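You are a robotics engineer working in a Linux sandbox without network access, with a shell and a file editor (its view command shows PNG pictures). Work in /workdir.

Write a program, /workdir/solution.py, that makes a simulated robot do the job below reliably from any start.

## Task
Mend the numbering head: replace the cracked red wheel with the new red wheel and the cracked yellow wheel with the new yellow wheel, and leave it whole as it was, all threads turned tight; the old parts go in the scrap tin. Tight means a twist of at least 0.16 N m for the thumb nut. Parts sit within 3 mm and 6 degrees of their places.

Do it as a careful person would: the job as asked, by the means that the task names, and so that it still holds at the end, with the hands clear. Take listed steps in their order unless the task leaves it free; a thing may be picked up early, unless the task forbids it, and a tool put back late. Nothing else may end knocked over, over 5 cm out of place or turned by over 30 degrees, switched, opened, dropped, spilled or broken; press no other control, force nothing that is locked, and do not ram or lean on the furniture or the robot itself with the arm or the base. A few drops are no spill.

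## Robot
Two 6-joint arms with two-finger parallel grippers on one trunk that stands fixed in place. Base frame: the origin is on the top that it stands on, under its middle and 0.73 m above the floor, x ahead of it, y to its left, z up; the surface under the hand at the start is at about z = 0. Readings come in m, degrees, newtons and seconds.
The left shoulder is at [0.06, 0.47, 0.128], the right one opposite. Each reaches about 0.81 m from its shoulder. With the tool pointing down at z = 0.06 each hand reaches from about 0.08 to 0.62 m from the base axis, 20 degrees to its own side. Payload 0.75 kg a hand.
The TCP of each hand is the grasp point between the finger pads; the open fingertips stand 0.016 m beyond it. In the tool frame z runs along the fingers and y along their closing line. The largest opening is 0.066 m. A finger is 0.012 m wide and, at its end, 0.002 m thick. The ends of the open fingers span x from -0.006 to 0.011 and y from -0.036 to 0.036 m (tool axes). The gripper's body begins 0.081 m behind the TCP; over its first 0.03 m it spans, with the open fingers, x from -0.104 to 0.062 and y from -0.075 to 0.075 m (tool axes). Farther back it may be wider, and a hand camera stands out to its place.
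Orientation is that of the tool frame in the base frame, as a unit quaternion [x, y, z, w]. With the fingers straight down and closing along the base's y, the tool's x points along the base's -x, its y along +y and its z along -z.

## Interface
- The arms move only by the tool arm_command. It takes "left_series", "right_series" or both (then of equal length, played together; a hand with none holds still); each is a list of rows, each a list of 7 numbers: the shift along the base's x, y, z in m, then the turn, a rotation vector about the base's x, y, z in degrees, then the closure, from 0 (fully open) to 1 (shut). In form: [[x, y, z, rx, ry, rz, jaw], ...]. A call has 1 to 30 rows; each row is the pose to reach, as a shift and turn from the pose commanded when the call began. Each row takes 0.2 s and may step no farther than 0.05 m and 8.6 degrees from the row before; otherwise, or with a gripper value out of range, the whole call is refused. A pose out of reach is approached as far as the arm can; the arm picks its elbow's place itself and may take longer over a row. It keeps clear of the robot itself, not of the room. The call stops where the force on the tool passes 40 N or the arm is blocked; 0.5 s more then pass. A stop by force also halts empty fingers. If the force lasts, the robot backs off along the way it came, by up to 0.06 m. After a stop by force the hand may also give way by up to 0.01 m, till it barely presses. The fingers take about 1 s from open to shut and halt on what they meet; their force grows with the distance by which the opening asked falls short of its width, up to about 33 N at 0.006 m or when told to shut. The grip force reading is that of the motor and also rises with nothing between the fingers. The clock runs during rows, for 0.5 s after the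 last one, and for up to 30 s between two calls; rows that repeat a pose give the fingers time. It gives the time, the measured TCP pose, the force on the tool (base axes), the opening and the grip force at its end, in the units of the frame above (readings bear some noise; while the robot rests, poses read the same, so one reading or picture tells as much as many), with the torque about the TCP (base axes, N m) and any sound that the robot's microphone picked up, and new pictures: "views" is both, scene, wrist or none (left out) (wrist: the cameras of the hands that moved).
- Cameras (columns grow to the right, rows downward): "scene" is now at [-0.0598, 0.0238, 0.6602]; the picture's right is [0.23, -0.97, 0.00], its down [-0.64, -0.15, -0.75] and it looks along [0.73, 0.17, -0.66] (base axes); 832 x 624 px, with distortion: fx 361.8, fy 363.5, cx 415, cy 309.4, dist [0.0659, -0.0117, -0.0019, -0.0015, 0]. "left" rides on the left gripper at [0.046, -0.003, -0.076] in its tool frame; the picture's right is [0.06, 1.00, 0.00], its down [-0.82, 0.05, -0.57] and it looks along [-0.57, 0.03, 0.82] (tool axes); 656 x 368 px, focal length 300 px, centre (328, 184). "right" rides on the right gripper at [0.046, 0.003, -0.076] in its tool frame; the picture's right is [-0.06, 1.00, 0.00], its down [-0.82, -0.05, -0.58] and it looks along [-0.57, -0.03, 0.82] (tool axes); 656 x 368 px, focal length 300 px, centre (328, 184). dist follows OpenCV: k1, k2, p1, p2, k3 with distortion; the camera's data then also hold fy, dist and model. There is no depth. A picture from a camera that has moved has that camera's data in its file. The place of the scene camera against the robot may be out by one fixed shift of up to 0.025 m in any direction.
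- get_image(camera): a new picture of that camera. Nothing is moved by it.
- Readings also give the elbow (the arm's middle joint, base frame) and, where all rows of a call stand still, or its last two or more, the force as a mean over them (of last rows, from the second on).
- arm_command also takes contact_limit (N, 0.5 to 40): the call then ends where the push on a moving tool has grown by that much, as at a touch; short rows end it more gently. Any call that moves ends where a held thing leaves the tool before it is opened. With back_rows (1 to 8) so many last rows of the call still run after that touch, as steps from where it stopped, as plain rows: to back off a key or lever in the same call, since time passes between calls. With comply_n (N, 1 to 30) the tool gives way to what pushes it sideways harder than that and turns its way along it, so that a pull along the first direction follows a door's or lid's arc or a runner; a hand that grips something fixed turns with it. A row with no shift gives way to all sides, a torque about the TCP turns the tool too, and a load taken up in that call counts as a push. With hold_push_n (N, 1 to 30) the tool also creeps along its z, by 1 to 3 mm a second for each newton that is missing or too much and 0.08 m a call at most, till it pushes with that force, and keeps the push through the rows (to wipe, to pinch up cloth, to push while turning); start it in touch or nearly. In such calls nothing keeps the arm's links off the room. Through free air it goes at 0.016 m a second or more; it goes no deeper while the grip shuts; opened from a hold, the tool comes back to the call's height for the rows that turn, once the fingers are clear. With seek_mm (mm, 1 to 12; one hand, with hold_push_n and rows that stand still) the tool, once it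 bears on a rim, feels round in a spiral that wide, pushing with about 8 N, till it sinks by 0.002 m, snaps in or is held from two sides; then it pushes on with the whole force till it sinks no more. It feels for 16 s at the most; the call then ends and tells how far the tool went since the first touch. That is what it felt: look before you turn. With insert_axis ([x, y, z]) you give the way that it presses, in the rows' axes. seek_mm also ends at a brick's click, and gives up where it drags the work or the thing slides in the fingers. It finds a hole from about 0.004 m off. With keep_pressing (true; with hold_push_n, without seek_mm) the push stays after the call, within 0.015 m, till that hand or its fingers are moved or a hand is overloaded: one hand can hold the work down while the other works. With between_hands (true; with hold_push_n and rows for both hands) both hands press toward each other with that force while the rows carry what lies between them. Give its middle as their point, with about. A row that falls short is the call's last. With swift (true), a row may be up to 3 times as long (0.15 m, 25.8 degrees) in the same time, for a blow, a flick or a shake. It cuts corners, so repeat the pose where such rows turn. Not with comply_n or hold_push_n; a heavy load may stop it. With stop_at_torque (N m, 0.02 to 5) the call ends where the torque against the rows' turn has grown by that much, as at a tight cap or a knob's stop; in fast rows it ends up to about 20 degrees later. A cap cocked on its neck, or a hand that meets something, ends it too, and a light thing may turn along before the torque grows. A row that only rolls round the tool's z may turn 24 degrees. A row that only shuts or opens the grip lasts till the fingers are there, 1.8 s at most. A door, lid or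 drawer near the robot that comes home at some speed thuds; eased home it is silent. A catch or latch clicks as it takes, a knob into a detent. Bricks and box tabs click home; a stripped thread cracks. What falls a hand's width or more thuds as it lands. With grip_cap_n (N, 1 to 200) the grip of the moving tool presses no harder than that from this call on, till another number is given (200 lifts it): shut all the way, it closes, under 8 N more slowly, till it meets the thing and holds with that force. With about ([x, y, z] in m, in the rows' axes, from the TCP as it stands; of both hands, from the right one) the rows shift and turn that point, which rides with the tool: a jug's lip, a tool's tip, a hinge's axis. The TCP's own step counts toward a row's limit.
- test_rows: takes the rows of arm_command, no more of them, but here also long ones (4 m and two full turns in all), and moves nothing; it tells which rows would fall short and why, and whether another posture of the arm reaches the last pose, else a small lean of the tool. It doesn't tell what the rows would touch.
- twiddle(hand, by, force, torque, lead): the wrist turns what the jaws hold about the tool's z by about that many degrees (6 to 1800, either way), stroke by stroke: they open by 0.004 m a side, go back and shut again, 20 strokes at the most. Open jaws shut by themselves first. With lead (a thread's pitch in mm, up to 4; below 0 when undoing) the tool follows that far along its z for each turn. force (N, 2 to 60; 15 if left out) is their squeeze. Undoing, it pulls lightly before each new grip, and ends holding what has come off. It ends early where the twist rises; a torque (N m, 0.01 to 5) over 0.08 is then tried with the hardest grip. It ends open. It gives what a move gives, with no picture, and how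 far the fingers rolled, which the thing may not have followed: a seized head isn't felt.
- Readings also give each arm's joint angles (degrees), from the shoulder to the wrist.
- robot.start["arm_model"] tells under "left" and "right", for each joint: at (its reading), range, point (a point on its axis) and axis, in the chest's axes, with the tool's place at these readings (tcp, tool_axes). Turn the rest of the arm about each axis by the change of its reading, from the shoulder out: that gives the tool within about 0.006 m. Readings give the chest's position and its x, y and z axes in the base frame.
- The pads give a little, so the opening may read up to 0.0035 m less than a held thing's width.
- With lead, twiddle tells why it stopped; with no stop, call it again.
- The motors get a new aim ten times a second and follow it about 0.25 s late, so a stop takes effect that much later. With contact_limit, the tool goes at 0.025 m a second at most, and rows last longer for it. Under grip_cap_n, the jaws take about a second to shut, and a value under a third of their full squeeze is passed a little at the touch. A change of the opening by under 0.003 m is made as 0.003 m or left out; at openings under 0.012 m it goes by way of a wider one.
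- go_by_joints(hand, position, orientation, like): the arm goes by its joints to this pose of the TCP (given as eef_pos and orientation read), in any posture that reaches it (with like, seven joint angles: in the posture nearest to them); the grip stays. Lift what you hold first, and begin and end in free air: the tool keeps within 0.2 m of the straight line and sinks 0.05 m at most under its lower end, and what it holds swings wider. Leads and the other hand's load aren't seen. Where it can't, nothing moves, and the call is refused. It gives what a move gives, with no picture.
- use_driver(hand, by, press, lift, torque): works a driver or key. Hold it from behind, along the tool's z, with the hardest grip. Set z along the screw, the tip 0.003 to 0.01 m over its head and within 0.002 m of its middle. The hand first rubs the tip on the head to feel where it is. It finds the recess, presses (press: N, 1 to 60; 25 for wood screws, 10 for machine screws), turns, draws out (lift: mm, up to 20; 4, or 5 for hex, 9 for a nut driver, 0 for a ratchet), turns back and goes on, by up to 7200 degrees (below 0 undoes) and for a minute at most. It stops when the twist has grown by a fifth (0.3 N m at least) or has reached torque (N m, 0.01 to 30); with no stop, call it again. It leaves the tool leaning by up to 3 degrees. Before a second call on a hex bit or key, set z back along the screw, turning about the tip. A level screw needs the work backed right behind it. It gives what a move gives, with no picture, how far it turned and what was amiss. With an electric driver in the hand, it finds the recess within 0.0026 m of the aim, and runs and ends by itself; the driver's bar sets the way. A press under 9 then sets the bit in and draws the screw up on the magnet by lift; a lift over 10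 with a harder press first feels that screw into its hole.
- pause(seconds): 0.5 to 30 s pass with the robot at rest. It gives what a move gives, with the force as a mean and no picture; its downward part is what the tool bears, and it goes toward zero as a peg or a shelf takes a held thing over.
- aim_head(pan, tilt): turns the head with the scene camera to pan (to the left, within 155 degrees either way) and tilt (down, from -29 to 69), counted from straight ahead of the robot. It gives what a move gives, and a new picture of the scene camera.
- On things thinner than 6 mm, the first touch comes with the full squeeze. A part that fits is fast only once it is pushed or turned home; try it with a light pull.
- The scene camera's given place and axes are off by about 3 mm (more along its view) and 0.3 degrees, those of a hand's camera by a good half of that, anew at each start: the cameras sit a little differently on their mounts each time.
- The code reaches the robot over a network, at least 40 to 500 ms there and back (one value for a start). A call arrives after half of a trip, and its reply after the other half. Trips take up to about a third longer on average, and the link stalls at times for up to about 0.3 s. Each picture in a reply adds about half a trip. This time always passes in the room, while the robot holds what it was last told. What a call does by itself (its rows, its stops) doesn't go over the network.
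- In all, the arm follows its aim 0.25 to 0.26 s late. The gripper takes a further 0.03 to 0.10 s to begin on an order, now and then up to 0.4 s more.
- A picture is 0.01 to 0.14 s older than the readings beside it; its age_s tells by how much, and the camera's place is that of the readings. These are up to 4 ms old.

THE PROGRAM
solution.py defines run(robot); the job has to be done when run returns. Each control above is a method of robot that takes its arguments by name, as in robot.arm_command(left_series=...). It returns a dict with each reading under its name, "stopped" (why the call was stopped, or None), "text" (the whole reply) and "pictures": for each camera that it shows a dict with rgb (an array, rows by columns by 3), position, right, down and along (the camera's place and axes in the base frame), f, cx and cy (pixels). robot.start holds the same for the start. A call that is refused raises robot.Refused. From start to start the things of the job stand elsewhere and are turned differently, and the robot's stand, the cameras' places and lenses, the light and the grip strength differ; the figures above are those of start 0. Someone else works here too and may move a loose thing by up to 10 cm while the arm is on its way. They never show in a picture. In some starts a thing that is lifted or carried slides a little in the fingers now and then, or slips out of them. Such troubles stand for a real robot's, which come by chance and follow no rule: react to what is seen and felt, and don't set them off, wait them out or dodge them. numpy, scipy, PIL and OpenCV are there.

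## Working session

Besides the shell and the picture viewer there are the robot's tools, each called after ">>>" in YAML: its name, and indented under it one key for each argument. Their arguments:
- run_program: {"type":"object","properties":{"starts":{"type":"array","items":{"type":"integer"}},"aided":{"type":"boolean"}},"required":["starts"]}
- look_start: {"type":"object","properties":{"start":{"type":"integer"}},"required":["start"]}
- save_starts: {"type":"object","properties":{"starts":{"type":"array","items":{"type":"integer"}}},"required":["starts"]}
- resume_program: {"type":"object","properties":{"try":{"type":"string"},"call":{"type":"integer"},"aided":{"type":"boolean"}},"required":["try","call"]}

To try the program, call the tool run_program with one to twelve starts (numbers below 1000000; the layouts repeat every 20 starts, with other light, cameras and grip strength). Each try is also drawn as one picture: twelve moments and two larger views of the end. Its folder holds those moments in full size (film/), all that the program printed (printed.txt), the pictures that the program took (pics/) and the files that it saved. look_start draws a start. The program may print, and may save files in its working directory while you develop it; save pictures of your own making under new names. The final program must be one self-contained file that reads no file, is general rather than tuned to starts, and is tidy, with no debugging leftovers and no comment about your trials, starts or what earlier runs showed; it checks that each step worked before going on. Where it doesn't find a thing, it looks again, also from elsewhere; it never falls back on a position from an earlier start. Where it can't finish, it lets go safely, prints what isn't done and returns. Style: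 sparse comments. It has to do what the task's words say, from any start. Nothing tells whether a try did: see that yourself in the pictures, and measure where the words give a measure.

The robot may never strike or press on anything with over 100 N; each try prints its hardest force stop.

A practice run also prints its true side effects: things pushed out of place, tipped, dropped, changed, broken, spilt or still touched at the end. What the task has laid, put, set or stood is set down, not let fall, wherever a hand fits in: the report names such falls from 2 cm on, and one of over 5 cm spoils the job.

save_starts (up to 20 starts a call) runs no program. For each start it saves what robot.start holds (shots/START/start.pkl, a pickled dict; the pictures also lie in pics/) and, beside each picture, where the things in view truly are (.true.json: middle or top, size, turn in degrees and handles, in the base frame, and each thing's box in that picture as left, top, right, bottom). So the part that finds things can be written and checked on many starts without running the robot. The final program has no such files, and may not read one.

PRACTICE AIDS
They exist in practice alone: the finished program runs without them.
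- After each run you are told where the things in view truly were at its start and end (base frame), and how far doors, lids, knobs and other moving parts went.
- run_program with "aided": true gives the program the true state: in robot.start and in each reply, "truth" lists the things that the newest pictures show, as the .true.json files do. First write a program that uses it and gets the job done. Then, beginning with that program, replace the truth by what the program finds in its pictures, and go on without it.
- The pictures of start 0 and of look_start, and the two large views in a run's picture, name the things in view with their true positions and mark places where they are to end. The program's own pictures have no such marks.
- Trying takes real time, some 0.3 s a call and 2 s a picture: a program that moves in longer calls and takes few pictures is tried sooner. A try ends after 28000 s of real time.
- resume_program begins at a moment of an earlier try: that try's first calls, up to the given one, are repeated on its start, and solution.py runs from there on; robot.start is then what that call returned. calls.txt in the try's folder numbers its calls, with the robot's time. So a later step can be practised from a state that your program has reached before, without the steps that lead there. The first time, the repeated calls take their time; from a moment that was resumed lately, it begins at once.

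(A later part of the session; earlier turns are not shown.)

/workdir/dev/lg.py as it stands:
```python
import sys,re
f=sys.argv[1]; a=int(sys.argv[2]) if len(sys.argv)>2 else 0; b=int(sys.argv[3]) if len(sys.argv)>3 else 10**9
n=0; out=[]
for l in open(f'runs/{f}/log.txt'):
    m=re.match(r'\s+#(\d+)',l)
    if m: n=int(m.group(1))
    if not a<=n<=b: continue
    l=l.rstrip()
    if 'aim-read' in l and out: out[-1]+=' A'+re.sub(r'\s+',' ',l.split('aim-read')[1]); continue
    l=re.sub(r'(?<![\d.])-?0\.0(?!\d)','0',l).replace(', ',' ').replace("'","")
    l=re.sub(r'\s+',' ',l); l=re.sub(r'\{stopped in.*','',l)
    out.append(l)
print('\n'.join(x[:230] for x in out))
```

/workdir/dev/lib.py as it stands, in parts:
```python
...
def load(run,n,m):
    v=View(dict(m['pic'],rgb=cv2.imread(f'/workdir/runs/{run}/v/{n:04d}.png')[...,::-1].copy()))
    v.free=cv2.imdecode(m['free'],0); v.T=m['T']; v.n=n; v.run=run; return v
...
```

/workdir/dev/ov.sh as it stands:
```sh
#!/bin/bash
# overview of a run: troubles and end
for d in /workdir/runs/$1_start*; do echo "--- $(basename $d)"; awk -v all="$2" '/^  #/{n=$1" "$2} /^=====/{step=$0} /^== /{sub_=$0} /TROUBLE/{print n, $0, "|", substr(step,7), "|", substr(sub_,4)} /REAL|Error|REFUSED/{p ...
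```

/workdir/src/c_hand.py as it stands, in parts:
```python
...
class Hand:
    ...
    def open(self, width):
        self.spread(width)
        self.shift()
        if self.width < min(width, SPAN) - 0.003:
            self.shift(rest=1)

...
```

```bash
cd /workdir; dev/ov.sh 015; for k in 0 1 3 4 5 6 7 8; do echo "- $k"; grep "see .* head q" runs/015_start$k/log.txt | tr -d '[],' | awk '{y=$10; if (NR>1 && (y-p>1.6||p-y>1.6)) printf "%s-%s: %s>%s; ", pn,$2,p,y; p=y; pn=$2} END{print ""}'; done
```

```text
--- 015_start0
#29 51 TROUBLE the thumb nut is not on the shaft | take off the thumb nut | grasp thumb nut left -122.151
#47 77 TROUBLE the thumb nut is not on the shaft | take off the thumb nut | grasp thumb nut left -121.483
#65 104 TROUBLE the head is not where it was | take off the thumb nut | grasp thumb nut left -119.696
#83 130 TROUBLE the thumb nut is not on the shaft | take off the thumb nut | grasp thumb nut left -103.805
#106 163 TROUBLE the thumb nut is not on the shaft | take off the thumb nut | grasp thumb nut left -94.066
#111 171 REAL 598.099 CPU 11.514 08:05:26
--- 015_start1
#245 387 TROUBLE the red wheel does not go down the shaft | put on the red wheel | bring red wheel
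#438 639 TROUBLE the head is not where it was | tighten the thumb nut | screw
#490 734 REAL 1690.048 CPU 19.6 08:23:28
--- 015_start3
#264 355 TROUBLE the yellow wheel is not where it was | put on the yellow wheel | grasp yellow wheel left 90
#450 610 REAL 1458.536 CPU 17.425 08:18:57
--- 015_start4
#222 284 TROUBLE the cracked red wheel is not where it was | scrap the cracked red wheel | grasp cracked red wheel right 54
#495 630 REAL 1460.24 CPU 17.673 08:19:10
--- 015_start5
#184 268 TROUBLE the blue wheel slipped from the fingers | take off the blue wheel | grasp blue wheel left 18
#352 475 TROUBLE the yellow wheel slipped from the fingers | put on the yellow wheel | bring yellow wheel
#558 753 REAL 1921.086 CPU 21.05 08:27:37
--- 015_start6
#176 235 TROUBLE the cracked red wheel sticks on the shaft | take off the cracked red wheel | grasp cracked red wheel left 162
#198 258 TROUBLE the cracked red wheel sticks on the shaft | take off the cracked red wheel | grasp cracked red wheel left 18
#250 314 TROUBLE the fingers missed the red wheel | put on the red wheel | grasp red wheel left 162
#418 528 TROUBLE the thumb nut slipped from the fingers | tighten the thumb nut | bring thumb nut
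#465 587 TROUBLE the head is not where it was | tighten the thumb nut | screw
#519 674 REAL 1617.28 CPU 22.618 08:22:28
--- 015_start7
#294 445 TROUBLE the yellow wheel does not go down the shaft | put on the yellow wheel | bring yellow wheel
#478 725 REAL 1907.164 CPU 17.78 08:26:36
--- 015_start8
#251 328 TROUBLE the fingers missed the yellow wheel | put on the yellow wheel | grasp yellow wheel left 18
#409 554 REAL 1414.834 CPU 16.902 08:18:24
- 0
58-66: -96.2>-99.7; 66-71: -99.7>-111.2; 76-84: -111.6>-117.0; 84-89: -117.0>-120.8; 
- 1
3-7: -87.4>-85.2; 31-39: -86.8>-84.3; 408-424: -87.4>-85.8; 432-439: -86.0>-89.5; 439-444: -89.5>-98.3; 456-464: -98.9>-102.2; 464-473: -102.2>-100.5; 
- 3
433-447: -97.2>-98.9; 
- 4

- 5
39-46: -83.0>-78.9; 46-53: -78.9>-75.1; 53-60: -75.1>-71.2; 60-67: -71.2>-69.1; 545-555: -68.1>-69.9; 
- 6
3-7: -91.3>-89.5; 166-181: -88.2>-89.9; 437-451: -89.8>-87.8; 466-471: -86.0>-108.4; 492-500: -108.7>-112.1; 
- 7

- 8
```

```bash
cd /workdir && python dev/lg.py 015_start0 22 62 | cut -c1-200 | grep -v "^ head\|see .* thumb"
```

```text
 #22 35 L (1r [0.9 2.1 -10.1 -1.0 -0.3 0.2]) > p [347.2 21.7 126.4] z [0.9 -0.9] y144.4 F [3.2 -4.3 0.5] T0.02 w39.1/0 A [ 2.23 2.13 19.81] [-2.04 -1.26 0.16]
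 #23 36 L (1r [0.7 0.7 -1.5 -0.1 0 0.2]) > p [347.3 22.3 124.7] z [0.9 -0.9] y144.4 F [2.2 -4.7 0] T0.02 w39.1/0 A [ 2.88 2.23 19.97] [-2.13 -1.29 0.33]
 #24 37 L (2r [0 0 0 0 0 0]) > p [347.5 22.7 124.7] z [1.2 -1.2] y144.4 F [2.0 -3.6 0.4] T0.01 w25.8/26 {grip_cap_n: 28} A [ 2.68 1.83 19.97] [-1.81 -1.03 0.33]
 taken [-0.4 0 -22.4 -0.3 0 122.2]
 #25 39 L (10r [0 0 -30.0 0 0 0]) > p [347.6 23.1 124.6] z [1.7 -2.1] y144.4 F [0.5 -0.4 4.4] T0.03 w25.8/25 {contact_limit: 7} stopped in row 6 (left hand): the force on the tool changed by as much a
 #26 42 L (8r [0 0 0 -1.5 2.1 39.9]) > p [354.6 22.8 123.3] z [3.1 -2.9] y-175.9 F [4.5 -1.2 10.2] T-0.22 w23.7/24 {hold_push_n: 8} A [-7. 0.3 1.3] [-0.18 0.9 0.54]
 #27 46 L (13r [0 0 0 -10.7 14.6 276.7]) > p [348.8 13.1 125.7] z [3.1 -4.5] y100.7 F [5.8 -10.3 4.1] T-0.06 w21.2/26 A [-1.2 10. -1.1] [1.43 0.97 1.23]
 #28 47 L (1r [0 0 0 0 0 0]) > p [349.5 11.1 125.7] z [3.4 -5.1] y100.6 F [0.9 -1.4 -0.4] T-0.04 w39.1/0 {left hand out of reach approached as far as the arm can: "row 1 (row 1: the arm cant take that
 #29 51 L (14r [0 0 0 12.2 -16.7 -315.6]) > p [364.7 23.9 122.5] z [7.0 -4.0] y146.8 F [8.6 -7.4 7.1] T0.20 w38.9/0 A [-17.1 -0.8 2.1] [ 1.1 4.77 -1.27]
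 see 30 head q0.59 [340.8 20.4 15.9 0.3 0.9 -93.8]
TROUBLE the thumb nut is not on the shaft
 #31 52 L (1r [0 0 0 0 0 0]) > p [364.2 23.9 123.0] z [7.0 -4.2] y146.5 F [8.9 -8.3 6.7] T0.25 w38.9/0 A [-16.6 -0.8 1.6] [ 1.31 4.71 -1.02]
 #32 53 L (3r [0 0 65.8 0 0 0]) > p [348.1 23.5 179.4] z [5.1 -2.7] y145.1 F [-3.0 3.5 -1.5] T0.03 w39.1/0 A [-0.5 -0.4 11. ] [-0.35 2.97 0.49]
 #33 56 L (8r [0 0 0 -6.9 9.3 176.8]) > p [347.8 18.7 176.2] z [-1.8 -0.3] y-39.4 F [1.6 -3.7 0.8] T0.00 w66.0/0 A [-0.2 4.4 14.2] [-2.71 -3.97 2.22]
 #34 57 L (1r [-6.5 3.3 4.6 -1.3 -2.5 1.6]) > p [345.6 24.5 177.0] z [0.2 -1.3] y-37.1 F [2.3 -4.9 1.1] T-0.02 w66.0/0 A [-4.45 1.94 18. ] [-3.03 -4.57 1.42]
 see 35 head q0.78 [347.6 23.2 9.1 0 -1.1 -93.9]
 on shaft thumb nut 96.596 0.219 0.386
== grasp thumb nut left -121.483
 #36 60 L (8r [0 0 0 14.9 -13.2 -177.0]) > p [343.0 22.2 176.2] z [7.2 -3.3] y145.7 F [2.0 -3.2 1.1] T-0.01 w38.6/0 A [-1.85 4.24 18.8 ] [-0.96 2.47 0.32]
 #37 61 L (1r [4.5 -2.3 -2.0 2.9 6.5 -0.9]) > p [345.2 22.8 183.5] z [1.4 -1.0] y144.5 F [-2.1 4.2 -1.4] T0.03 w38.6/0 A [0.48 1.29 9.47] [-0.35 3.1 0.85]
 see 38 head q0.76 [347.8 20.8 9.0 -0.4 0.4 -94.3]
 on shaft thumb nut 98.462 -0.188 0.607
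 #39 63 L (2r [1.4 -0.8 -38.2 0.2 0.3 -0.4]) > p [346.1 19.5 140.0] z [0.5 -0.6] y143.7 F [2.0 -3.7 0.6] T0.08 w38.6/0 A [ 0.96 3.82 14.82] [-0.49 2.57 1.23]
 see 40 head q0.75 [346.0 22.0 9.8 0.3 -0.1 -94.6]
 on shaft thumb nut 97.63 -0.268 0.552
 #41 64 L (1r [0.4 1.9 -12.9 0 -0.2 -0.1]) > p [346.3 21.1 123.9] z [0.3 -0.3] y143.8 F [2.0 -4.6 -0.4] T0.03 w38.6/0 A [ 1.17 4.13 17.98] [-0.85 2.08 1.14]
 #42 66 L (2r [0 0 0 0 0 0]) > p [346.7 21.5 123.4] z [0.5 -0.6] y143.7 F [2.8 -4.7 0.6] T0.06 w24.6/26 {grip_cap_n: 28} A [ 0.77 3.73 18.48] [-0.52 2.34 1.17]
 taken [0.2 0 -19.5 0.2 0 121.5]
 #43 67 L (10r [0 0 -30.0 0 0 0]) > p [346.4 21.4 123.1] z [0.8 -1.1] y143.6 F [-0.8 1.1 -0.3] T0.00 w24.6/26 {contact_limit: 7} stopped in row 6 (left hand): the force on the tool changed by as much 
 #44 70 L (8r [0 0 0 1.3 0.8 40.0]) > p [346.4 21.2 122.9] z [1.3 0] y-176.7 F [-3.1 6.0 7.7] T-0.07 w24.6/25 {hold_push_n: 8} A [0. 0.2 0.2] [-1.22 3.09 1.6 ]
 #45 73 L (13r [0 0 0 8.8 5.7 277.0]) > p [347.3 22.1 122.1] z [-0.9 -3.9] y100.2 F [-1.7 2.5 11.5] T-0.05 w24.8/26 A [-0.9 -0.7 1. ] [2.76 1.03 1.88]
 #46 74 L (1r [0 0 0 0 0 0]) > p [347.9 20.9 117.9] z [-0.6 -4.0] y100.8 F [-0.5 0.4 4.3] T-0.02 w38.9/0 A [-1.5 0.5 5.2] [2.81 1.27 1.31]
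 #47 77 L (14r [0 0 0 -10.0 -6.5 -315.9]) > p [363.4 22.6 119.6] z [2.9 -2.6] y147.2 F [8.4 -7.3 8.5] T0.25 w38.9/0 A [-17. -1.2 3.5] [ 1.48 4.69 -1.3 ]
 see 48 head q0.56 [337.2 20.2 14.1 1.7 1.6 -94.5]
TROUBLE the thumb nut is not on the shaft
 #49 79 L (1r [0 0 0 0 0 0]) > p [363.2 22.6 119.5] z [3.0 -2.7] y146.8 F [8.9 -7.7 7.9] T0.27 w38.9/0 A [-16.8 -1.2 3.6] [ 1.52 4.81 -0.83]
 #50 80 L (3r [0 0 67.0 0 0 0]) > p [348.0 22.1 176.3] z [1.2 -1.2] y145.3 F [-1.3 3.2 -0.7] T0.02 w38.9/0 A [-1.6 -0.7 13.81] [0.03 3.01 0.66]
 #51 83 L (8r [0 0 0 5.6 3.7 176.7]) > p [346.3 16.6 169.3] z [-6.2 2.2] y-38.9 F [1.6 -3.0 0.6] T0.00 w65.8/0 A [ 0.1 4.8 20.81] [-3.24 -4.37 1.76]
 #52 84 L (1r [-6.1 6.6 9.2 -3.9 -5.7 1.0]) > p [344.4 26.3 177.7] z [-0.8 -1.7] y-37.6 F [3.0 -4.7 2.1] T-0.04 w65.8/0 A [-4.13 1.67 21.61] [-3.46 -4.71 1.37]
 see 53 head q0.78 [347.8 23.5 7.9 -0.5 -1.6 -95.9]
 on shaft thumb nut 98.172 -0.007 0.892
== grasp thumb nut left -119.696
 #54 87 L (8r [0 0 0 12.3 -15.8 -176.9]) > p [341.5 24.1 178.4] z [6.4 -4.4] y145.2 F [2.3 -4.7 1.2] T0.04 w38.4/0 A [-1.23 3.87 20.91] [-0.71 2.48 0.29]
 #55 88 L (1r [4.8 -5.4 -5.4 4.3 6.3 -0.9]) > p [344.8 22.0 181.4] z [0.5 -0.9] y143.7 F [-2.0 4.4 -1.1] T0.02 w38.4/0 A [ 0.32 0.59 12.51] [0.09 2.94 1.16]
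 see 56 head q0.78 [348.5 18.6 9.5 -1.0 1.0 -95.6]
 on shaft thumb nut 99.101 0.061 0.601
 #57 90 L (2r [0.9 -0.8 -35.1 0 -0.2 0.9]) > p [346.2 19.4 138.3] z [0 -0.3] y144.4 F [3.6 -4.5 0.6] T-0.01 w38.4/0 A [-0.2 2.41 20.54] [-0.56 2.22 1.42]
 see 58 head q0.74 [344.6 21.8 10.1 0.3 -0.2 -96.2]
 on shaft thumb nut 98.437 0.391 0.487
 #59 91 L (1r [-0.9 1.6 -10.3 -0.4 -0.5 0.1]) > p [345.7 21.3 126.8] z [0.4 -0.4] y144.5 F [2.9 -4.6 0.7] T-0.05 w38.4/0 A [-0.62 2.1 21.72] [-0.84 2.07 1.42]
 #60 92 L (2r [0 0 0 0 0 0]) > p [345.0 20.9 126.5] z [0.7 -0.7] y144.4 F [2.7 -5.0 0.5] T-0.06 w25.8/26 {grip_cap_n: 28} A [ 0.08 2.5 22.02] [-0.49 2.44 1.52]
 taken [0.2 0 -21.6 -0.1 0 119.7]
 #61 94 L (10r [0 0 -30.0 0 0 0]) > p [344.9 21.1 126.4] z [1.1 -1.5] y144.4 F [-0.8 0.8 -0.5] T-0.02 w25.8/26 {contact_limit: 7} stopped in row 6 (left hand): the force on the tool changed by as much
 #62 96 L (8r [0 0 0 1.2 0.8 40.0]) > p [344.9 20.7 126.0] z [1.4 0] y-176.0 F [-3.3 4.3 9.0] T-0.05 w25.8/26 {hold_push_n: 8} A [0. 0.4 0.4] [-1.26 3.08 1.88]
```

```bash
cd /workdir && python dev/lg.py 015_start0 0 22 | cut -c1-200 | grep "#"; grep "#28 \|#25 \|#26 " runs/015_start0/log.txt | cut -c130-800; sed -n 25,29p runs/015_start0/calls.txt | cut -c1-600; ls runs/015_start0
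```

```text
 #1 2 L (9r [-52.4 351.1 38.5 -0.7 -1.3 52.2]) > p [283.3 469.6 275.0] z [1.0 0] y52.1 F [1.0 0.7 0.3] T0.02 w66.0/0 A [-3.3 0.4 -5. ] [ 0.01 1.03 -0.26]
 #2 5 R (9r [-38.8 -319.8 38.1 0.3 -1.2 -51.0]) > p [283.2 -471.0 274.5] z [0.4 -0.2] y-50.4 F [2.2 0.2 1.1] T-0.05 w66.0/0 A [-3.2 1. -4.5] [ 0.2 0.41 -0.13]
 #4 8 L go_by_joints > p [282.8 469.4 274.1] z [0.8 0] y52.0 F [-0.6 0.5 -0.3] T0.03 w66.0/0
 #6 10 L (4r [0 0 0 1.6 0 -88.7]) > p [283.1 469.7 273.5] z [0.7 0] y-35.6 F [-0.3 0.4 -0.1] T0.04 w66.0/0 A [ 0.2 -0.1 1.5] [-0. -0.3 -1.02]
 #7 13 L (12r [60.6 -433.5 -102.5 0 0.7 -1.2]) > p [341.7 39.8 161.8] z [-0.5 1.3] y-37.7 F [-2.1 3.3 -2.3] T-0.05 w66.0/0 A [ 2.17 -3.7 10.7 ] [-1.3 -0.83 -0.13]
 #9 15 L (1r [5.6 -15.3 0 -1.5 -1.2 0.4]) > p [349.0 25.2 160.8] z [0.6 0] y-37.6 F [-2.2 4.2 -2.0] T-0.04 w66.0/0 A [ 0.46 -4.36 11.7 ] [-1.58 -0.91 0.11]
 #11 18 L (8r [0 0 0 4.8 -4.9 -179.9]) > p [350.1 23.2 162.3] z [0.8 -0.4] y143.6 F [-1.4 2.2 -0.7] T0.04 w66.0/0 A [-0.64 -2.36 10.2 ] [-1.13 -0.71 -1.08]
 #13 20 L (1r [0 0 20.6 0 0 0]) > p [349.9 23.6 182.9] z [0.7 -0.4] y143.3 F [-2.2 4.3 -2.8] T0.02 w66.0/0 A [-0.44 -2.76 10.21] [-1.17 -0.82 -0.71]
 #14 22 L (5r [0 0 0 -2.6 2.6 96.7]) > p [350.4 22.8 183.7] z [0.7 -0.3] y-121.4 F [-2.4 4.0 -2.3] T-0.02 w66.0/0 A [-0.94 -1.96 9.41] [-1.28 -0.84 0.72]
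 #15 25 L (12r [-70.4 447.2 86.3 -0.6 -0.4 1.4]) > p [279.9 466.2 274.9] z [1.4 -1.9] y-119.4 F [1.4 0.2 0.8] T0.01 w66.0/0 A [-0.84 1.84 4.51] [-0.26 -0.61 0.16]
 #17 29 L (3r [0 0 0 1.6 -1.7 -46.5]) > p [278.7 466.9 275.0] z [1.1 -1.9] y-165.6 F [0.7 -0.8 0] T0.00 w39.1/0 A [0.36 1.14 4.41] [-0.17 -0.93 -0.22]
 #18 32 L (12r [69.4 -444.9 -100.1 3.3 -0.9 -49.6]) > p [347.5 23.9 167.2] z [1.0 0.8] y145.0 F [-2.0 3.5 -0.8] T0.03 w39.1/0 A [ 0.95 -0.79 12.12] [-1.16 -0.83 -0.5 ]
 #20 33 L (1r [0.1 -1.4 -23.0 -1.5 0 -0.2]) > p [347.0 20.1 135.4] z [0.5 0.2] y144.4 F [3.5 -4.3 1.9] T0.01 w39.1/0 A [ 1.52 1.66 20.9 ] [-2.1 -1.28 -0.03]
 #22 35 L (1r [0.9 2.1 -10.1 -1.0 -0.3 0.2]) > p [347.2 21.7 126.4] z [0.9 -0.9] y144.4 F [3.2 -4.3 0.5] T0.02 w39.1/0 A [ 2.23 2.13 19.81] [-2.04 -1.26 0.16]
/25 {'contact_limit': 7} stopped in row 6 (left hand): the force on the tool changed by as much as was asked; the commanded pose now lies on the row's line, as far along as the tool got 
.7/24 {'hold_push_n': 8}  
0   {'left hand out of reach, approached as far as the arm can': "row 1 (row 1: the arm can't take that pose from this posture; short by 0.0 m and 3.0 degrees)"}
25 38.9 s arm_command
26 41.7 s arm_command
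27 45.5 s arm_command
28 47.4 s arm_command
29 50.9 s arm_command
calls.txt
film
film.png
log.txt
pics
printed.txt
solution.py
v
```

```bash
cd /workdir && python dev/lg.py 015_start5 24 68 | cut -c1-200 | grep -v "^ head\|see .* thumb"
```

```text
 #24 34 L (1r [0.3 0.1 -1.6 -0.1 -0.1 -0.2]) > p [318.8 83.5 124.7] z [0.4 -1.7] y145.4 F [-0.8 -0.8 1.6] T0.02 w39.1/0 A [2.6 0.91 4.42] [-0.77 -0.24 -0.09]
 #25 36 L (2r [0 0 0 0 0 0]) > p [318.9 83.8 124.0] z [0.3 -1.8] y145.4 F [-0.8 -0.5 1.0] T0.01 w26.6/26 {grip_cap_n: 28} A [2.5 0.61 5.12] [-0.69 -0.39 -0.09]
 taken [-1.1 0 -20.1 0.2 0 130.1]
 #26 37 L (10r [0 0 -30.0 0 0 0]) > p [318.8 83.8 124.0] z [0.3 -1.9] y145.3 F [-0.5 -0.8 -1.3] T-0.02 w26.6/26 {contact_limit: 7} stopped in row 3 (left hand): the force on the tool changed by as muc
 #27 39 L (8r [0 0 0 -0.5 1.7 40.0]) > p [322.7 83.4 121.9] z [0.9 -2.5] y-175.8 F [2.2 0.2 4.3] T-0.30 w26.0/24 {hold_push_n: 8} A [-3.9 0.4 2.1] [0.01 0.27 1.11]
 #28 42 L (13r [0 0 0 -3.3 12.0 277.7]) > p [320.2 75.1 123.9] z [1.4 -3.9] y101.7 F [6.1 -10.9 6.6] T-0.10 w22.3/22 A [-1.4 8.7 0.1] [1.44 0.8 1.62]
 #29 44 L (1r [0 0 0 0 0 0]) > p [320.9 74.4 123.7] z [1.9 -3.9] y101.9 F [0.6 -0.6 -0.4] T-0.04 w39.1/0 {left hand out of reach approached as far as the arm can: "row 1 (row 1: the arm cant take that
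 #30 48 L (14r [0 0 0 3.7 -13.6 -316.2]) > p [329.8 84.9 116.4] z [4.1 -3.0] y146.7 F [4.9 -6.2 3.4] T0.08 w39.3/1 A [-11. -1.1 7.6] [0.56 3.45 0.01]
 see 31 head q0.70 [319.1 83.4 11.0 0.1 -0.1 -84.0]
 on shaft thumb nut 95.082 0.259 0.401
 #32 49 L (1r [-8.9 -1.5 9.0 1.1 3.1 -0.6]) > p [318.3 88.2 122.4] z [0.9 -1.4] y146.0 F [-1.0 2.8 -0.7] T0.01 w39.1/0 A [-8.44 -5.85 10.6 ] [-0.04 3.35 0.23]
 #33 50 L (1r [0.8 -4.3 0 -0.4 0.4 0.1]) > p [313.5 83.2 123.8] z [-0.5 -1.3] y145.4 F [-2.3 2.5 -0.2] T-0.04 w39.1/0 A [-2.81 -5.11 9.2 ] [-0.49 2.35 0.88]
 #34 51 L (1r [4.9 0 0 -0.5 -0.8 0.6]) > p [316.1 79.7 124.0] z [0.3 -2.2] y145.4 F [-0.3 -0.2 0.8] T0.03 w39.1/0 A [-0.5 -1.62 9. ] [-0.01 2.38 1.4 ]
 #35 53 L (2r [0 0 0 0 0 0]) > p [321.4 83.0 124.0] z [0.8 -2.0] y146.0 F [0.2 0.7 0.4] T-0.02 w25.8/27 {grip_cap_n: 28} A [-5.8 -4.92 9. ] [-0.22 2.91 0.81]
 taken [2.0 0 -20.6 -0.5 0 130.2]
 #36 56 L (14r [0 0 0 11.4 12.6 315.6]) > p [320.6 82.5 124.1] z [-1.1 -3.7] y101.4 F [0.7 0.5 6.7] T-0.05 w25.6/26 A [-5. -4.42 8.9 ] [1.46 1.04 1.5 ]
 #37 57 L (1r [0 0 0 0 0 0]) > p [319.3 79.8 122.6] z [-0.7 -4.1] y101.7 F [0.9 -0.4 1.5] T-0.02 w39.6/0 A [-3.7 -1.72 10.4 ] [1.9 1.41 1.16]
 #38 61 L (14r [0 0 0 -11.4 -12.6 -315.7]) > p [317.9 79.2 116.5] z [0.1 -1.5] y146.3 F [2.1 -2.7 0.5] T0.00 w39.6/0 A [-2.3 -1.12 16.5 ] [-0.79 2.23 0.5 ]
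 see 39 head q0.74 [320.4 83.7 9.7 -0.2 0.1 -83.0]
 on shaft thumb nut 96.985 -0.404 0.276
 #40 62 L (1r [1.8 4.0 9.4 -0.3 -0.4 -0.6]) > p [317.2 80.7 125.2] z [0.4 -2.1] y144.7 F [1.1 -2.5 0.2] T0.01 w39.6/0 A [ 0.19 1.34 17.17] [-0.51 2.21 1.42]
 #41 63 L (1r [2.4 2.7 0 0.1 -0.1 0.7]) > p [319.4 83.2 125.6] z [0.4 -1.8] y145.2 F [1.1 -2.4 -1.1] T-0.02 w39.6/0 A [ 0.38 1.52 16.77] [-0.64 2.06 1.67]
 #42 64 L (2r [0 0 0 0 0 0]) > p [320.1 84.1 125.8] z [0.4 -1.8] y145.3 F [1.8 -3.0 -0.3] T-0.05 w26.2/26 {grip_cap_n: 28} A [-0.32 0.62 16.57] [-0.64 2.06 1.56]
 taken [-0.1 0 -21.9 0.2 0 131.1]
 #43 68 L (14r [0 0 0 8.9 13.6 316.3]) > p [322.9 86.8 127.6] z [-1.1 -3.8] y102.0 F [0.9 -0.1 1.6] T-0.02 w25.8/24 A [-3.12 -2.08 14.77] [1.36 0.54 1.54]
 #44 69 L (1r [0 0 0 0 0 0]) > p [323.9 86.7 127.3] z [-0.7 -3.7] y102.6 F [1.5 -1.6 0.1] T-0.03 w38.6/0 A [-4.12 -1.98 15.07] [1.23 0.92 0.96]
 #45 73 L (14r [0 0 0 -8.8 -13.6 -315.6]) > p [321.9 84.8 126.1] z [0.6 -1.4] y147.0 F [1.7 -2.5 -0.2] T0.04 w38.6/0 A [-2.12 -0.08 16.27] [-1.1 2.17 0.49]
 see 46 head q0.75 [322.6 87.6 9.7 -0.3 -0.1 -78.9]
 on shaft thumb nut 98.393 0.247 0.497
 #47 74 L (1r [0.1 2.2 0 -0.3 -0.2 -0.3]) > p [320.4 85.8 126.3] z [0.5 -1.8] y146.0 F [2.5 -2.4 -0.9] T0.00 w38.6/0 A [-0.47 1.08 16.07] [-0.95 1.98 1.16]
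 #48 75 L (1r [1.4 1.3 0 0.1 -0.2 0.5]) > p [321.4 86.7 126.3] z [0.9 -1.8] y146.0 F [1.0 -2.5 0.4] T-0.01 w38.6/0 A [-0.05 1.48 16.07] [-0.92 2.14 1.7 ]
 #49 76 L (2r [0 0 0 0 0 0]) > p [321.8 87.8 126.2] z [1.0 -2.0] y146.2 F [1.8 -3.2 0] T-0.01 w26.5/26 {grip_cap_n: 28} A [-0.45 0.38 16.17] [-0.78 2.21 1.55]
 taken [-0.4 0 -20.9 -0.3 0 134.7]
 #50 80 L (14r [0 0 0 6.6 15.2 315.8]) > p [325.1 91.1 127.7] z [-0.7 -3.7] y102.3 F [1.0 -0.3 1.6] T-0.08 w25.8/24 A [-3.75 -2.92 14.67] [1.01 0.63 1.73]
 #51 81 L (1r [0 0 0 0 0 0]) > p [325.2 91.0 127.7] z [-0.5 -4.0] y102.8 F [1.1 -1.3 0.6] T-0.04 w38.6/0 A [-3.85 -2.82 14.67] [1.24 0.73 1.24]
 #52 84 L (14r [0 0 0 -6.6 -15.2 -315.4]) > p [323.0 88.4 126.3] z [1.1 -1.9] y147.1 F [1.5 -1.6 -0.3] T0.02 w38.6/0 A [-1.65 -0.22 16.07] [-0.87 2.35 1.07]
 see 53 head q0.72 [325.0 90.4 9.2 -0.3 0.1 -75.1]
 on shaft thumb nut 99.882 0.484 0.749
 #54 86 L (1r [1.1 1.9 0 0.1 0.1 0.2]) > p [322.9 88.9 126.5] z [1.0 -1.9] y146.8 F [0.9 -2.3 -0.6] T0.00 w38.6/0 A [-0.41 1.15 15.87] [-0.85 2.33 1.65]
 #55 87 L (1r [1.2 1.4 0 0 0 0.5]) > p [323.8 89.5 127.1] z [1.0 -1.8] y147.1 F [1.6 -3.2 -0.3] T-0.04 w38.6/0 A [-0.09 1.99 15.27] [-0.84 2.31 1.81]
 #56 88 L (2r [0 0 0 0 0 0]) > p [325.0 91.1 126.7] z [0.9 -1.8] y147.4 F [1.6 -3.0 -0.3] T-0.05 w26.5/27 {grip_cap_n: 28} A [-1.29 0.39 15.67] [-0.87 2.19 1.56]
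 taken [0.2 0 -20.4 0.1 0 138.1]
 #57 92 L (14r [0 0 0 6.8 14.8 315.2]) > p [326.9 94.1 128.3] z [-0.7 -3.8] y103.3 F [1.0 -0.7 2.5] T-0.07 w25.9/24 A [-3.19 -2.61 14.07] [1.16 0.6 1.24]
 #58 93 L (1r [0 0 0 0 0 0]) > p [327.0 93.8 128.3] z [-0.5 -4.0] y103.3 F [1.2 -1.6 0.6] T-0.07 w38.9/0 A [-3.29 -2.31 14.07] [1.3 0.78 1.23]
 #59 97 L (14r [0 0 0 -6.8 -14.9 -315.6]) > p [323.9 91.6 126.4] z [1.0 -1.8] y147.5 F [0.5 -1.7 0.4] T-0.01 w38.9/0 A [-0.19 -0.11 15.97] [-0.85 2.28 1.08]
 see 60 head q0.71 [326.1 94.1 9.6 0.1 0 -71.2]
 on shaft thumb nut 100.787 0.284 0.434
 #61 98 L (1r [2.0 2.1 0 0 0 0.1]) > p [325.6 93.4 126.5] z [0.9 -1.8] y147.2 F [1.1 -2.6 -0.4] T0.01 w38.9/0 A [ 0.09 0.22 15.87] [-0.86 2.21 1.45]
 #62 99 L (2r [0 0 0 0 0 0]) > p [326.5 94.3 126.4] z [0.8 -1.8] y147.2 F [0.8 -2.2 0] T0.00 w26.6/26 {grip_cap_n: 28} A [-0.81 -0.68 15.97] [-0.89 2.1 1.45]
 taken [0.1 0 -18.9 0.2 0 141.5]
 #63 103 L (14r [0 0 0 6.9 14.8 315.7]) > p [327.7 95.8 127.9] z [-0.7 -3.8] y103.2 F [-0.2 -0.9 2.6] T-0.06 w26.0/24 A [-2.01 -2.18 14.47] [1.18 0.65 1.67]
 #64 105 L (29r [0 0 36.0 0 0 0]) > p [327.7 95.8 127.9] z [-0.7 -3.8] y103.5 F [0.8 1.1 4.5] T0.00 w26.0/24 {contact_limit: 4} stopped in row 6 (left hand): the force on the tool changed by as much a
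 #65 106 L (1r [0 0 0 0 0 0]) > p [328.5 94.9 127.6] z [-0.4 -4.2] y103.5 F [1.1 -1.5 1.4] T-0.01 w39.1/0 A [-0.8 0.9 0.3] [1.55 0.93 1.33]
 #66 110 L (14r [0 0 0 -6.9 -14.8 -315.5]) > p [327.4 93.3 122.7] z [0.9 -1.6] y148.1 F [1.5 -3.4 0.3] T0.03 w39.1/0 A [0.3 2.5 5.2] [-1.12 2.15 0.84]
 see 67 head q0.70 [327.2 96.8 9.5 0 -0.4 -69.1]
 on shaft thumb nut 102.09 0.173 0.769
 #68 111 L (1r [-0.3 2.3 8.1 0 -0.1 -0.3]) > p [324.4 96.1 128.2] z [0.6 -1.6] y147.2 F [0.1 -1.4 0.1] T0.00 w39.1/0 A [3.05 2.03 7.77] [-1.03 1.78 1.4 ]
```

```bash
cd /workdir && grep -l twiddle runs/*/solution.py; for f in $(grep -l twiddle runs/*/solution.py | head -3); do d=$(dirname $f); grep -h -i "twiddle" $f | head -5; grep -h -i -A1 "twiddle\|rolled" $d/log.txt $d/printed.txt 2>/dev/null| cut -c1-400 | head -12; done
```

```text
runs/009_start1/solution.py
        r=L.note(robot.twiddle(hand='left',by=-360,force=20,lead=-1.5)); say(L,'tw'); tell(L,'thumb nut','service block','end plate')
tw t 67.7 p [340.25 149.55 121.52] tilt [  0.05   0.66 -70.43] F [ 0.32 -0.05 -0.67] Tq [-0.07, -0.01, -0.01] w 0.0413 0.0 None [('fingers rolled', -360.0), ('strokes', 5)]
    [('thumb nut', [0.341, 0.149, 0.108], -107.0, 0), ('service block', [0.341, 0.149, 0.058], -87.0, 0), ('end plate', [0.342, 0.142, 0.094], -87.0, 0)]
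--
fingers rolled: -360.0
strokes: 5
tw t 106.8 p [339.25 152.25 118.12] tilt [ -0.57   0.56 -71.67] F [ 0.06 -0.25 -0.8 ] Tq [-0.04, 0.0, 0.0] w 0.039 0.1 None [('fingers rolled', -360.0), ('strokes', 4)]
    [('thumb nut', [0.341, 0.15, 0.109], -108.0, 0), ('service block', [0.341, 0.15, 0.058], -87.0, 0), ('end plate', [0.342, 0.142, 0.094], -87.0, 0)]
tw t 146.8 p [340.85 150.65 116.12] tilt [ -0.94   0.08 -72.98] F [ 0.92 -0.99  0.29] Tq [0.02, 0.02, 0.0] w 0.039 0.1 None [('fingers rolled', -360.0), ('strokes', 4)]
    [('thumb nut', [0.341, 0.15, 0.11], -109.0, 0), ('service block', [0.341, 0.15, 0.058], -87.0, 0), ('end plate', [0.341, 0.142, 0.094], -87.0, 0)]
tw t 172.9 p [340.45 150.75 117.62] tilt [  0.62   0.75 106.19] F [ 0.17 -0.01  0.12] Tq [-0.05, -0.02, -0.04] w 0.039 0.0 None [('fingers rolled', -360.0), ('strokes', 3)]
    [('thumb nut', [0.341, 0.15, 0.112], -111.0, 0), ('service block', [0.341, 0.15, 0.058], -87.0, 0), ('end plate', [0.341, 0.142, 0.094], -87.0, 0)]
tw t 207.3 p [341.25 149.75 115.92] tilt [  0.77   1.   104.79] F [ 0.45 -0.43  0.24] Tq [0.0, -0.06, -0.01] w 0.0397 0.1 None [('fingers rolled', -360.0), ('strokes', 3)]
```

```bash
cd /workdir && for k in 1 3 4 6 7 8; do echo "- $k"; python dev/lg.py 015_start$k 18 40 | grep -B2 -A3 "hold_push_n: 8" | grep "#" | cut -c1-150; done; grep -c "out of reach" runs/015_*/log.txt
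```

```text
- 1
 #26 37 L (10r [0 0 -30.0 0 0 0]) > p [342.5 151.2 121.9] z [-0.4 0.3] y152.8 F [1.5 -2.1 -4.2] T0.01 w25.9/26 {contact_limit: 7} stopped in row 3 (le
 #27 39 L (9r [0 0 0 0.2 -0.1 40.0]) > p [343.6 151.5 121.0] z [0 0.3] y-167.3 F [-1.1 1.6 11.5] T-0.13 w25.1/23 {hold_push_n: 8} A [-1.1 -0.3 0.9] [-
 #28 43 L (13r [0 0 0 1.3 -0.5 276.9]) > p [342.6 150.4 121.6] z [-0.1 -0.1] y109.5 F [-2.4 3.4 9.4] T-0.02 w25.1/24 A [-0.1 0.8 0.3] [0.19 0.2 0.57]
 #29 44 L (1r [0 0 0 0 0 0]) > p [342.0 150.7 116.6] z [-0.4 0.3] y109.6 F [-0.2 0.1 3.6] T-0.02 w39.0/0 A [0.5 0.5 5.3] [-0.16 -0.11 0.48]
 #30 47 L (14r [0 0 0 -1.4 0.5 -316.2]) > p [344.5 151.8 115.9] z [-0.5 0.6] y154.9 F [0.4 -1.5 2.7] T0.06 w39.0/0 A [-2. -0.6 6. ] [-0.48 -0.19 -0.99
- 3
 #24 37 R (10r [0 0 -30.0 0 0 0]) > p [323.7 -12.6 120.6] z [-0.5 1.1] y-97.5 F [-0.4 -1.2 -4.5] T-0.03 w24.4/26 {contact_limit: 7} stopped in row 3 (
 #25 39 R (8r [0 0 0 0 -1.2 40.0]) > p [323.8 -12.7 120.6] z [-0.3 1.3] y-58.3 F [-0.6 0 9.4] T-0.06 w24.5/26 {hold_push_n: 8} A [-0.1 0.1 0. ] [ 0.32
 #26 42 R (13r [0 0 0 0.3 -8.1 276.2]) > p [323.6 -12.7 121.1] z [-0.4 1.3] y-142.2 F [-1.2 0.1 9.9] T-0.03 w24.4/26 A [ 0.1 0.1 -0.5] [ 0.37 -0.4 0.8
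 #27 44 R (1r [0 0 0 0 0 0]) > p [323.4 -13.1 120.7] z [-0.4 1.2] y-141.8 F [0.5 0.6 1.5] T-0.04 w38.4/0 A [ 0.3 0.5 -0.1] [ 0.48 -0.35 0.51]
 #28 48 R (14r [0 0 0 -0.4 9.2 -316.0]) > p [324.1 -12.1 115.5] z [-0.5 0.9] y-96.5 F [0.5 1.4 1.1] T0.02 w38.4/0 A [-0.4 -0.5 5.1] [ 0.74 -0.42 -0.95
- 4
 #27 35 L (10r [0 0 -30.0 0 0 0]) > p [360.8 106.2 126.6] z [-0.6 -1.5] y152.2 F [1.2 -3.4 -1.6] T0.00 w25.5/26 {contact_limit: 7} stopped in row 3 (l
 #28 37 L (9r [0 0 0 0.4 1.2 40.0]) > p [360.1 106.3 126.5] z [-0.5 -1.6] y-168.2 F [-0.6 -0.2 9.3] T-0.04 w25.5/26 {hold_push_n: 8} A [ 0.7 -0.1 0.1]
 #29 40 L (12r [0 0 0 2.8 8.2 275.6]) > p [360.1 106.5 127.3] z [-0.6 -1.6] y107.1 F [1.3 -0.7 9.4] T-0.06 w25.5/26 A [ 0.7 -0.3 -0.7] [-0.12 0.02 1.0
 #30 42 L (1r [0 0 0 0 0 0]) > p [360.2 106.6 127.3] z [-0.6 -1.6] y107.5 F [-0.4 0.4 0.8] T-0.01 w39.5/0 A [ 0.6 -0.4 -0.7] [-0.13 0.01 0.63]
 #31 45 L (14r [0 0 0 -3.2 -9.4 -315.8]) > p [360.1 107.0 121.9] z [-0.9 -1.0] y152.7 F [0.1 -0.4 0.6] T0.00 w39.5/0 A [ 0.7 -0.8 4.7] [-0.75 -0.38 -0
- 6
 #24 30 L (10r [0 0 -30.0 0 0 0]) > p [350.2 192.4 125.4] z [-2.2 -4.6] y158.4 F [2.2 -2.7 0.6] T0.15 w24.6/25 {contact_limit: 7} stopped in row 4 (le
 #25 32 L (9r [0 0 0 1.6 3.0 39.9]) > p [349.9 191.9 125.2] z [-2.2 -4.4] y-162.5 F [1.2 -1.6 7.0] T-0.09 w24.6/25 {hold_push_n: 8} A [0.3 0.5 0.2] [0
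 #26 35 L (13r [0 0 0 11.1 21.1 275.7]) > p [350.2 192.5 125.9] z [-2.3 -4.2] y114.0 F [-3.1 2.0 11.7] T-0.06 w24.6/25 A [ 0. -0.1 -0.5] [-0.1 0.04 1.
 #27 36 L (1r [0 0 0 0 0 0]) > p [350.0 192.8 123.3] z [-2.5 -4.0] y114.9 F [-0.5 0 3.3] T-0.05 w38.6/0 A [ 0.2 -0.4 2.1] [-0.4 -0.23 0.12]
 #28 40 L (14r [0 0 0 -12.6 -24.1 -315.5]) > p [348.7 194.0 121.5] z [-2.9 -3.7] y159.0 F [0.5 -0.8 0.8] T0.02 w38.6/0 A [ 1.5 -1.6 3.9] [-0.74 -0.64 
- 7
 #27 35 L (10r [0 0 -30.0 0 0 0]) > p [352.5 199.1 117.6] z [-1.6 0.8] y158.5 F [0.6 -0.8 -4.0] T0.03 w23.8/26 {contact_limit: 7} stopped in row 3 (le
 #28 37 L (8r [0 0 0 0.9 -0.2 40.0]) > p [352.9 198.8 117.6] z [-1.4 0.6] y-162.2 F [0.7 1.6 5.1] T-0.03 w23.8/26 {hold_push_n: 8} A [-0.4 0.3 0. ] [-
 #29 41 L (13r [0 0 0 6.6 -1.2 277.3]) > p [352.8 198.8 118.1] z [-1.4 0.6] y115.2 F [-0.4 2.2 8.9] T-0.08 w23.8/25 A [-0.3 0.3 -0.5] [-0.34 -0.03 0.3
 #30 42 L (1r [0 0 0 0 0 0]) > p [353.0 198.6 118.1] z [-1.4 0.6] y115.2 F [0.5 -0.5 1.2] T-0.01 w37.8/0 A [-0.5 0.5 -0.5] [-0.34 -0.03 0.39]
 #31 46 L (14r [0 0 0 -7.5 1.4 -315.9]) > p [352.2 197.9 114.7] z [-1.7 0.8] y160.5 F [1.0 -0.3 0] T0.03 w37.8/0 A [0.3 1.2 2.9] [-0.54 -0.36 -0.96]
- 8
 #25 31 L (10r [0 0 -30.0 0 0 0]) > p [316.7 214.7 129.2] z [-5.7 -1.9] y157.6 F [0.4 -1.1 -3.9] T0.08 w25.9/26 {contact_limit: 7} stopped in row 3 (l
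 #26 33 L (8r [0 0 0 3.8 1.6 39.8]) > p [316.9 214.8 129.1] z [-5.5 -1.9] y-162.8 F [-0.3 0.9 6.0] T-0.05 w25.9/26 {hold_push_n: 8} A [-0.2 -0.1 0.1] 
 #27 36 L (13r [0 0 0 26.2 10.7 274.6]) > p [316.8 214.3 129.9] z [-5.6 -1.9] y112.5 F [-0.9 1.6 10.1] T-0.07 w25.9/26 A [-0.1 0.4 -0.7] [-0.2 -0.08 1
 #28 37 L (1r [0 0 0 0 0 0]) > p [317.0 214.6 127.4] z [-5.8 -1.7] y113.0 F [-0.4 0.4 3.6] T-0.03 w39.8/0 A [-0.3 0.1 1.8] [-0.51 -0.31 0.49]
 #29 40 L (14r [0 0 0 -30.0 -12.3 -314.2]) > p [316.4 214.2 125.8] z [-6.0 -1.6] y158.2 F [0.1 -0.5 -0.3] T0.02 w39.8/0 A [0.3 0.5 3.4] [-0.64 -0.61 -
runs/015_start0/log.txt:3
runs/015_start1/log.txt:0
runs/015_start3/log.txt:0
runs/015_start4/log.txt:0
runs/015_start5/log.txt:3
runs/015_start6/log.txt:0
runs/015_start7/log.txt:0
runs/015_start8/log.txt:0
```

```bash
cd /workdir && cat > dev/tr.py <<'EOF'
import sys,pickle,glob
def metas(f):
    f=open(f,'rb'); out=[]
    while True:
        try: out.append(pickle.load(f))
        except EOFError: return out
run,a,b=sys.argv[1],int(sys.argv[2]),int(sys.argv[3]); names=sys.argv[4:]
last=None
for f in sorted(glob.glob(f'/workdir/runs/{run}/v/*.pkl')):
    n=int(f[-8:-4])
    if a<=n<=b:
        t={x['name']:x for x in metas(f)[0]['truth'] if 'tilt' in x}
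        s=' | '.join('%s y%d t%d'%(' '.join('%d'%round(c*1000) for c in t[k]['centre']),t[k]['yaw'],t[k]['tilt']) if k in t else '-' for k in names)
        if s!=last: print(n,s)
        last=s
EOF
for r in 014_start0 014_start2 015_start0 015_start5 015_start1; do echo $r; python dev/tr.py $r 18 54 "thumb nut" "service block"; done; python dev/lg.py 014_start0 23 33 | grep "#" | cut -c1-200
```

```text
014_start0
19 350 26 111 y-95 t0 | 350 26 63 y-95 t0
32 350 26 112 y-154 t0 | 350 26 63 y-95 t0
38 350 26 113 y165 t0 | 350 26 63 y-95 t0
43 350 26 114 y124 t0 | 350 26 63 y-95 t0
48 350 26 115 y83 t0 | 350 26 63 y-95 t0
014_start2
20 325 67 102 y-85 t0 | 325 67 55 y-85 t0
35 325 68 102 y-80 t0 | 325 68 55 y-85 t0
46 327 70 103 y-158 t0 | 327 70 55 y-82 t0
53 327 70 104 y165 t0 | 327 70 55 y-82 t0
015_start0
19 350 26 111 y-95 t0 | 350 26 63 y-95 t0
30 332 27 116 y-179 t9 | 340 26 68 y-96 t9
35 348 26 112 y179 t0 | 348 26 63 y-96 t0
48 328 28 118 y133 t11 | 337 26 69 y-97 t11
53 347 25 113 y127 t0 | 347 25 63 y-97 t0
015_start5
19 322 88 109 y-85 t0 | 322 88 59 y-85 t0
31 322 88 110 y152 t0 | 322 88 59 y-84 t0
39 323 89 111 y100 t0 | 323 89 59 y-83 t0
46 325 92 112 y64 t0 | 325 92 59 y-79 t0
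53 328 96 113 y27 t0 | 328 96 59 y-75 t0
015_start1
19 341 149 107 y-87 t0 | 341 149 58 y-87 t0
31 341 149 108 y-148 t0 | 341 149 58 y-87 t0
39 341 149 109 y169 t0 | 341 149 58 y-87 t0
46 341 149 110 y124 t0 | 341 149 58 y-87 t0
51 341 149 111 y72 t0 | 341 149 58 y-88 t0
 #23 36 L (1r [0.8 0.6 -16.0 0 0 -0.1]) > p [348.0 23.0 127.6] z [1.0 -0.7] y142.4 F [2.3 -4.3 -0.5] T0.01 w39.1/0 A [ 2.4 1.8 19.37] [-1.91 -1.15 0.02]
 #24 37 L (1r [0.4 -0.9 -1.7 0 0 -0.2]) > p [348.2 23.4 126.9] z [1.0 -0.7] y142.4 F [0.8 -2.4 1.1] T0.01 w39.1/0 A [ 2.61 0.53 18.36] [-1.9 -1.17 -0.16]
 #25 38 L (1r [0.2 -1.2 -1.0 0 0 -0.2]) > p [348.5 23.2 126.9] z [0.9 -0.9] y142.4 F [0.8 0.2 -0.3] T0.02 w39.1/0 A [ 2.55 -0.47 17.32] [-1.67 -1.26 -0.33]
 #26 38 L (1r [0 -1.0 -1.0 0.2 -0.1 -0.2]) > p [349.7 23.6 127.0] z [1.3 -0.8] y142.1 F [1.5 -1.0 0] T0.01 w39.1/0 A [ 1.34 -1.91 16.18] [-1.58 -0.93 -0.15]
 #27 40 L (1r [-1.0 -1.4 -1.1 0.1 0.3 0.1]) > p [348.6 23.5 129.1] z [1.0 -0.7] y142.1 F [-2.6 2.3 -0.5] T0.03 w39.1/0 A [ 1.41 -3.18 12.95] [-1.59 -1. -0.01]
 #28 41 L (2r [0 0 0 0 0 0]) > p [347.9 22.5 129.0] z [0.9 -0.9] y141.9 F [-1.5 1.9 -0.2] T0.04 w25.8/19 {grip_cap_n: 20} A [ 2.11 -2.18 13.05] [-1.37 -1.07 0.14]
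 #29 45 L (14r [0 0 0 -11.1 12.8 320.4]) > p [348.3 22.4 130.0] z [1.1 -0.9] y102.3 F [-0.8 1.5 4.2] T-0.06 w25.1/19 A [ 1.71 -2.08 12.05] [-1.44 -0.89 0.56]
 #30 46 L (1r [0 0 0 0 0 0]) > p [348.8 21.2 129.8] z [1.3 -1.0] y102.8 F [-0.3 0.5 0.8] T-0.02 w39.1/0 A [ 1.21 -0.88 12.25] [-1.29 -0.72 0.07]
 #31 49 L (14r [0 0 0 11.0 -12.8 -319.6]) > p [348.5 21.6 130.0] z [1.1 -1.0] y143.3 F [-0.9 0.5 -0.4] T0.04 w39.1/0 A [ 1.51 -1.28 12.05] [-1.3 -0.86 -0.43]
 #33 50 L (1r [0 0.8 -3.9 0 0.2 -0.2]) > p [348.3 21.3 126.1] z [1.2 -1.1] y142.9 F [1.3 -1.8 0.8] T0.03 w39.1/0 A [ 1.68 -0.15 12.01] [-1.12 -0.58 -0.25]
```

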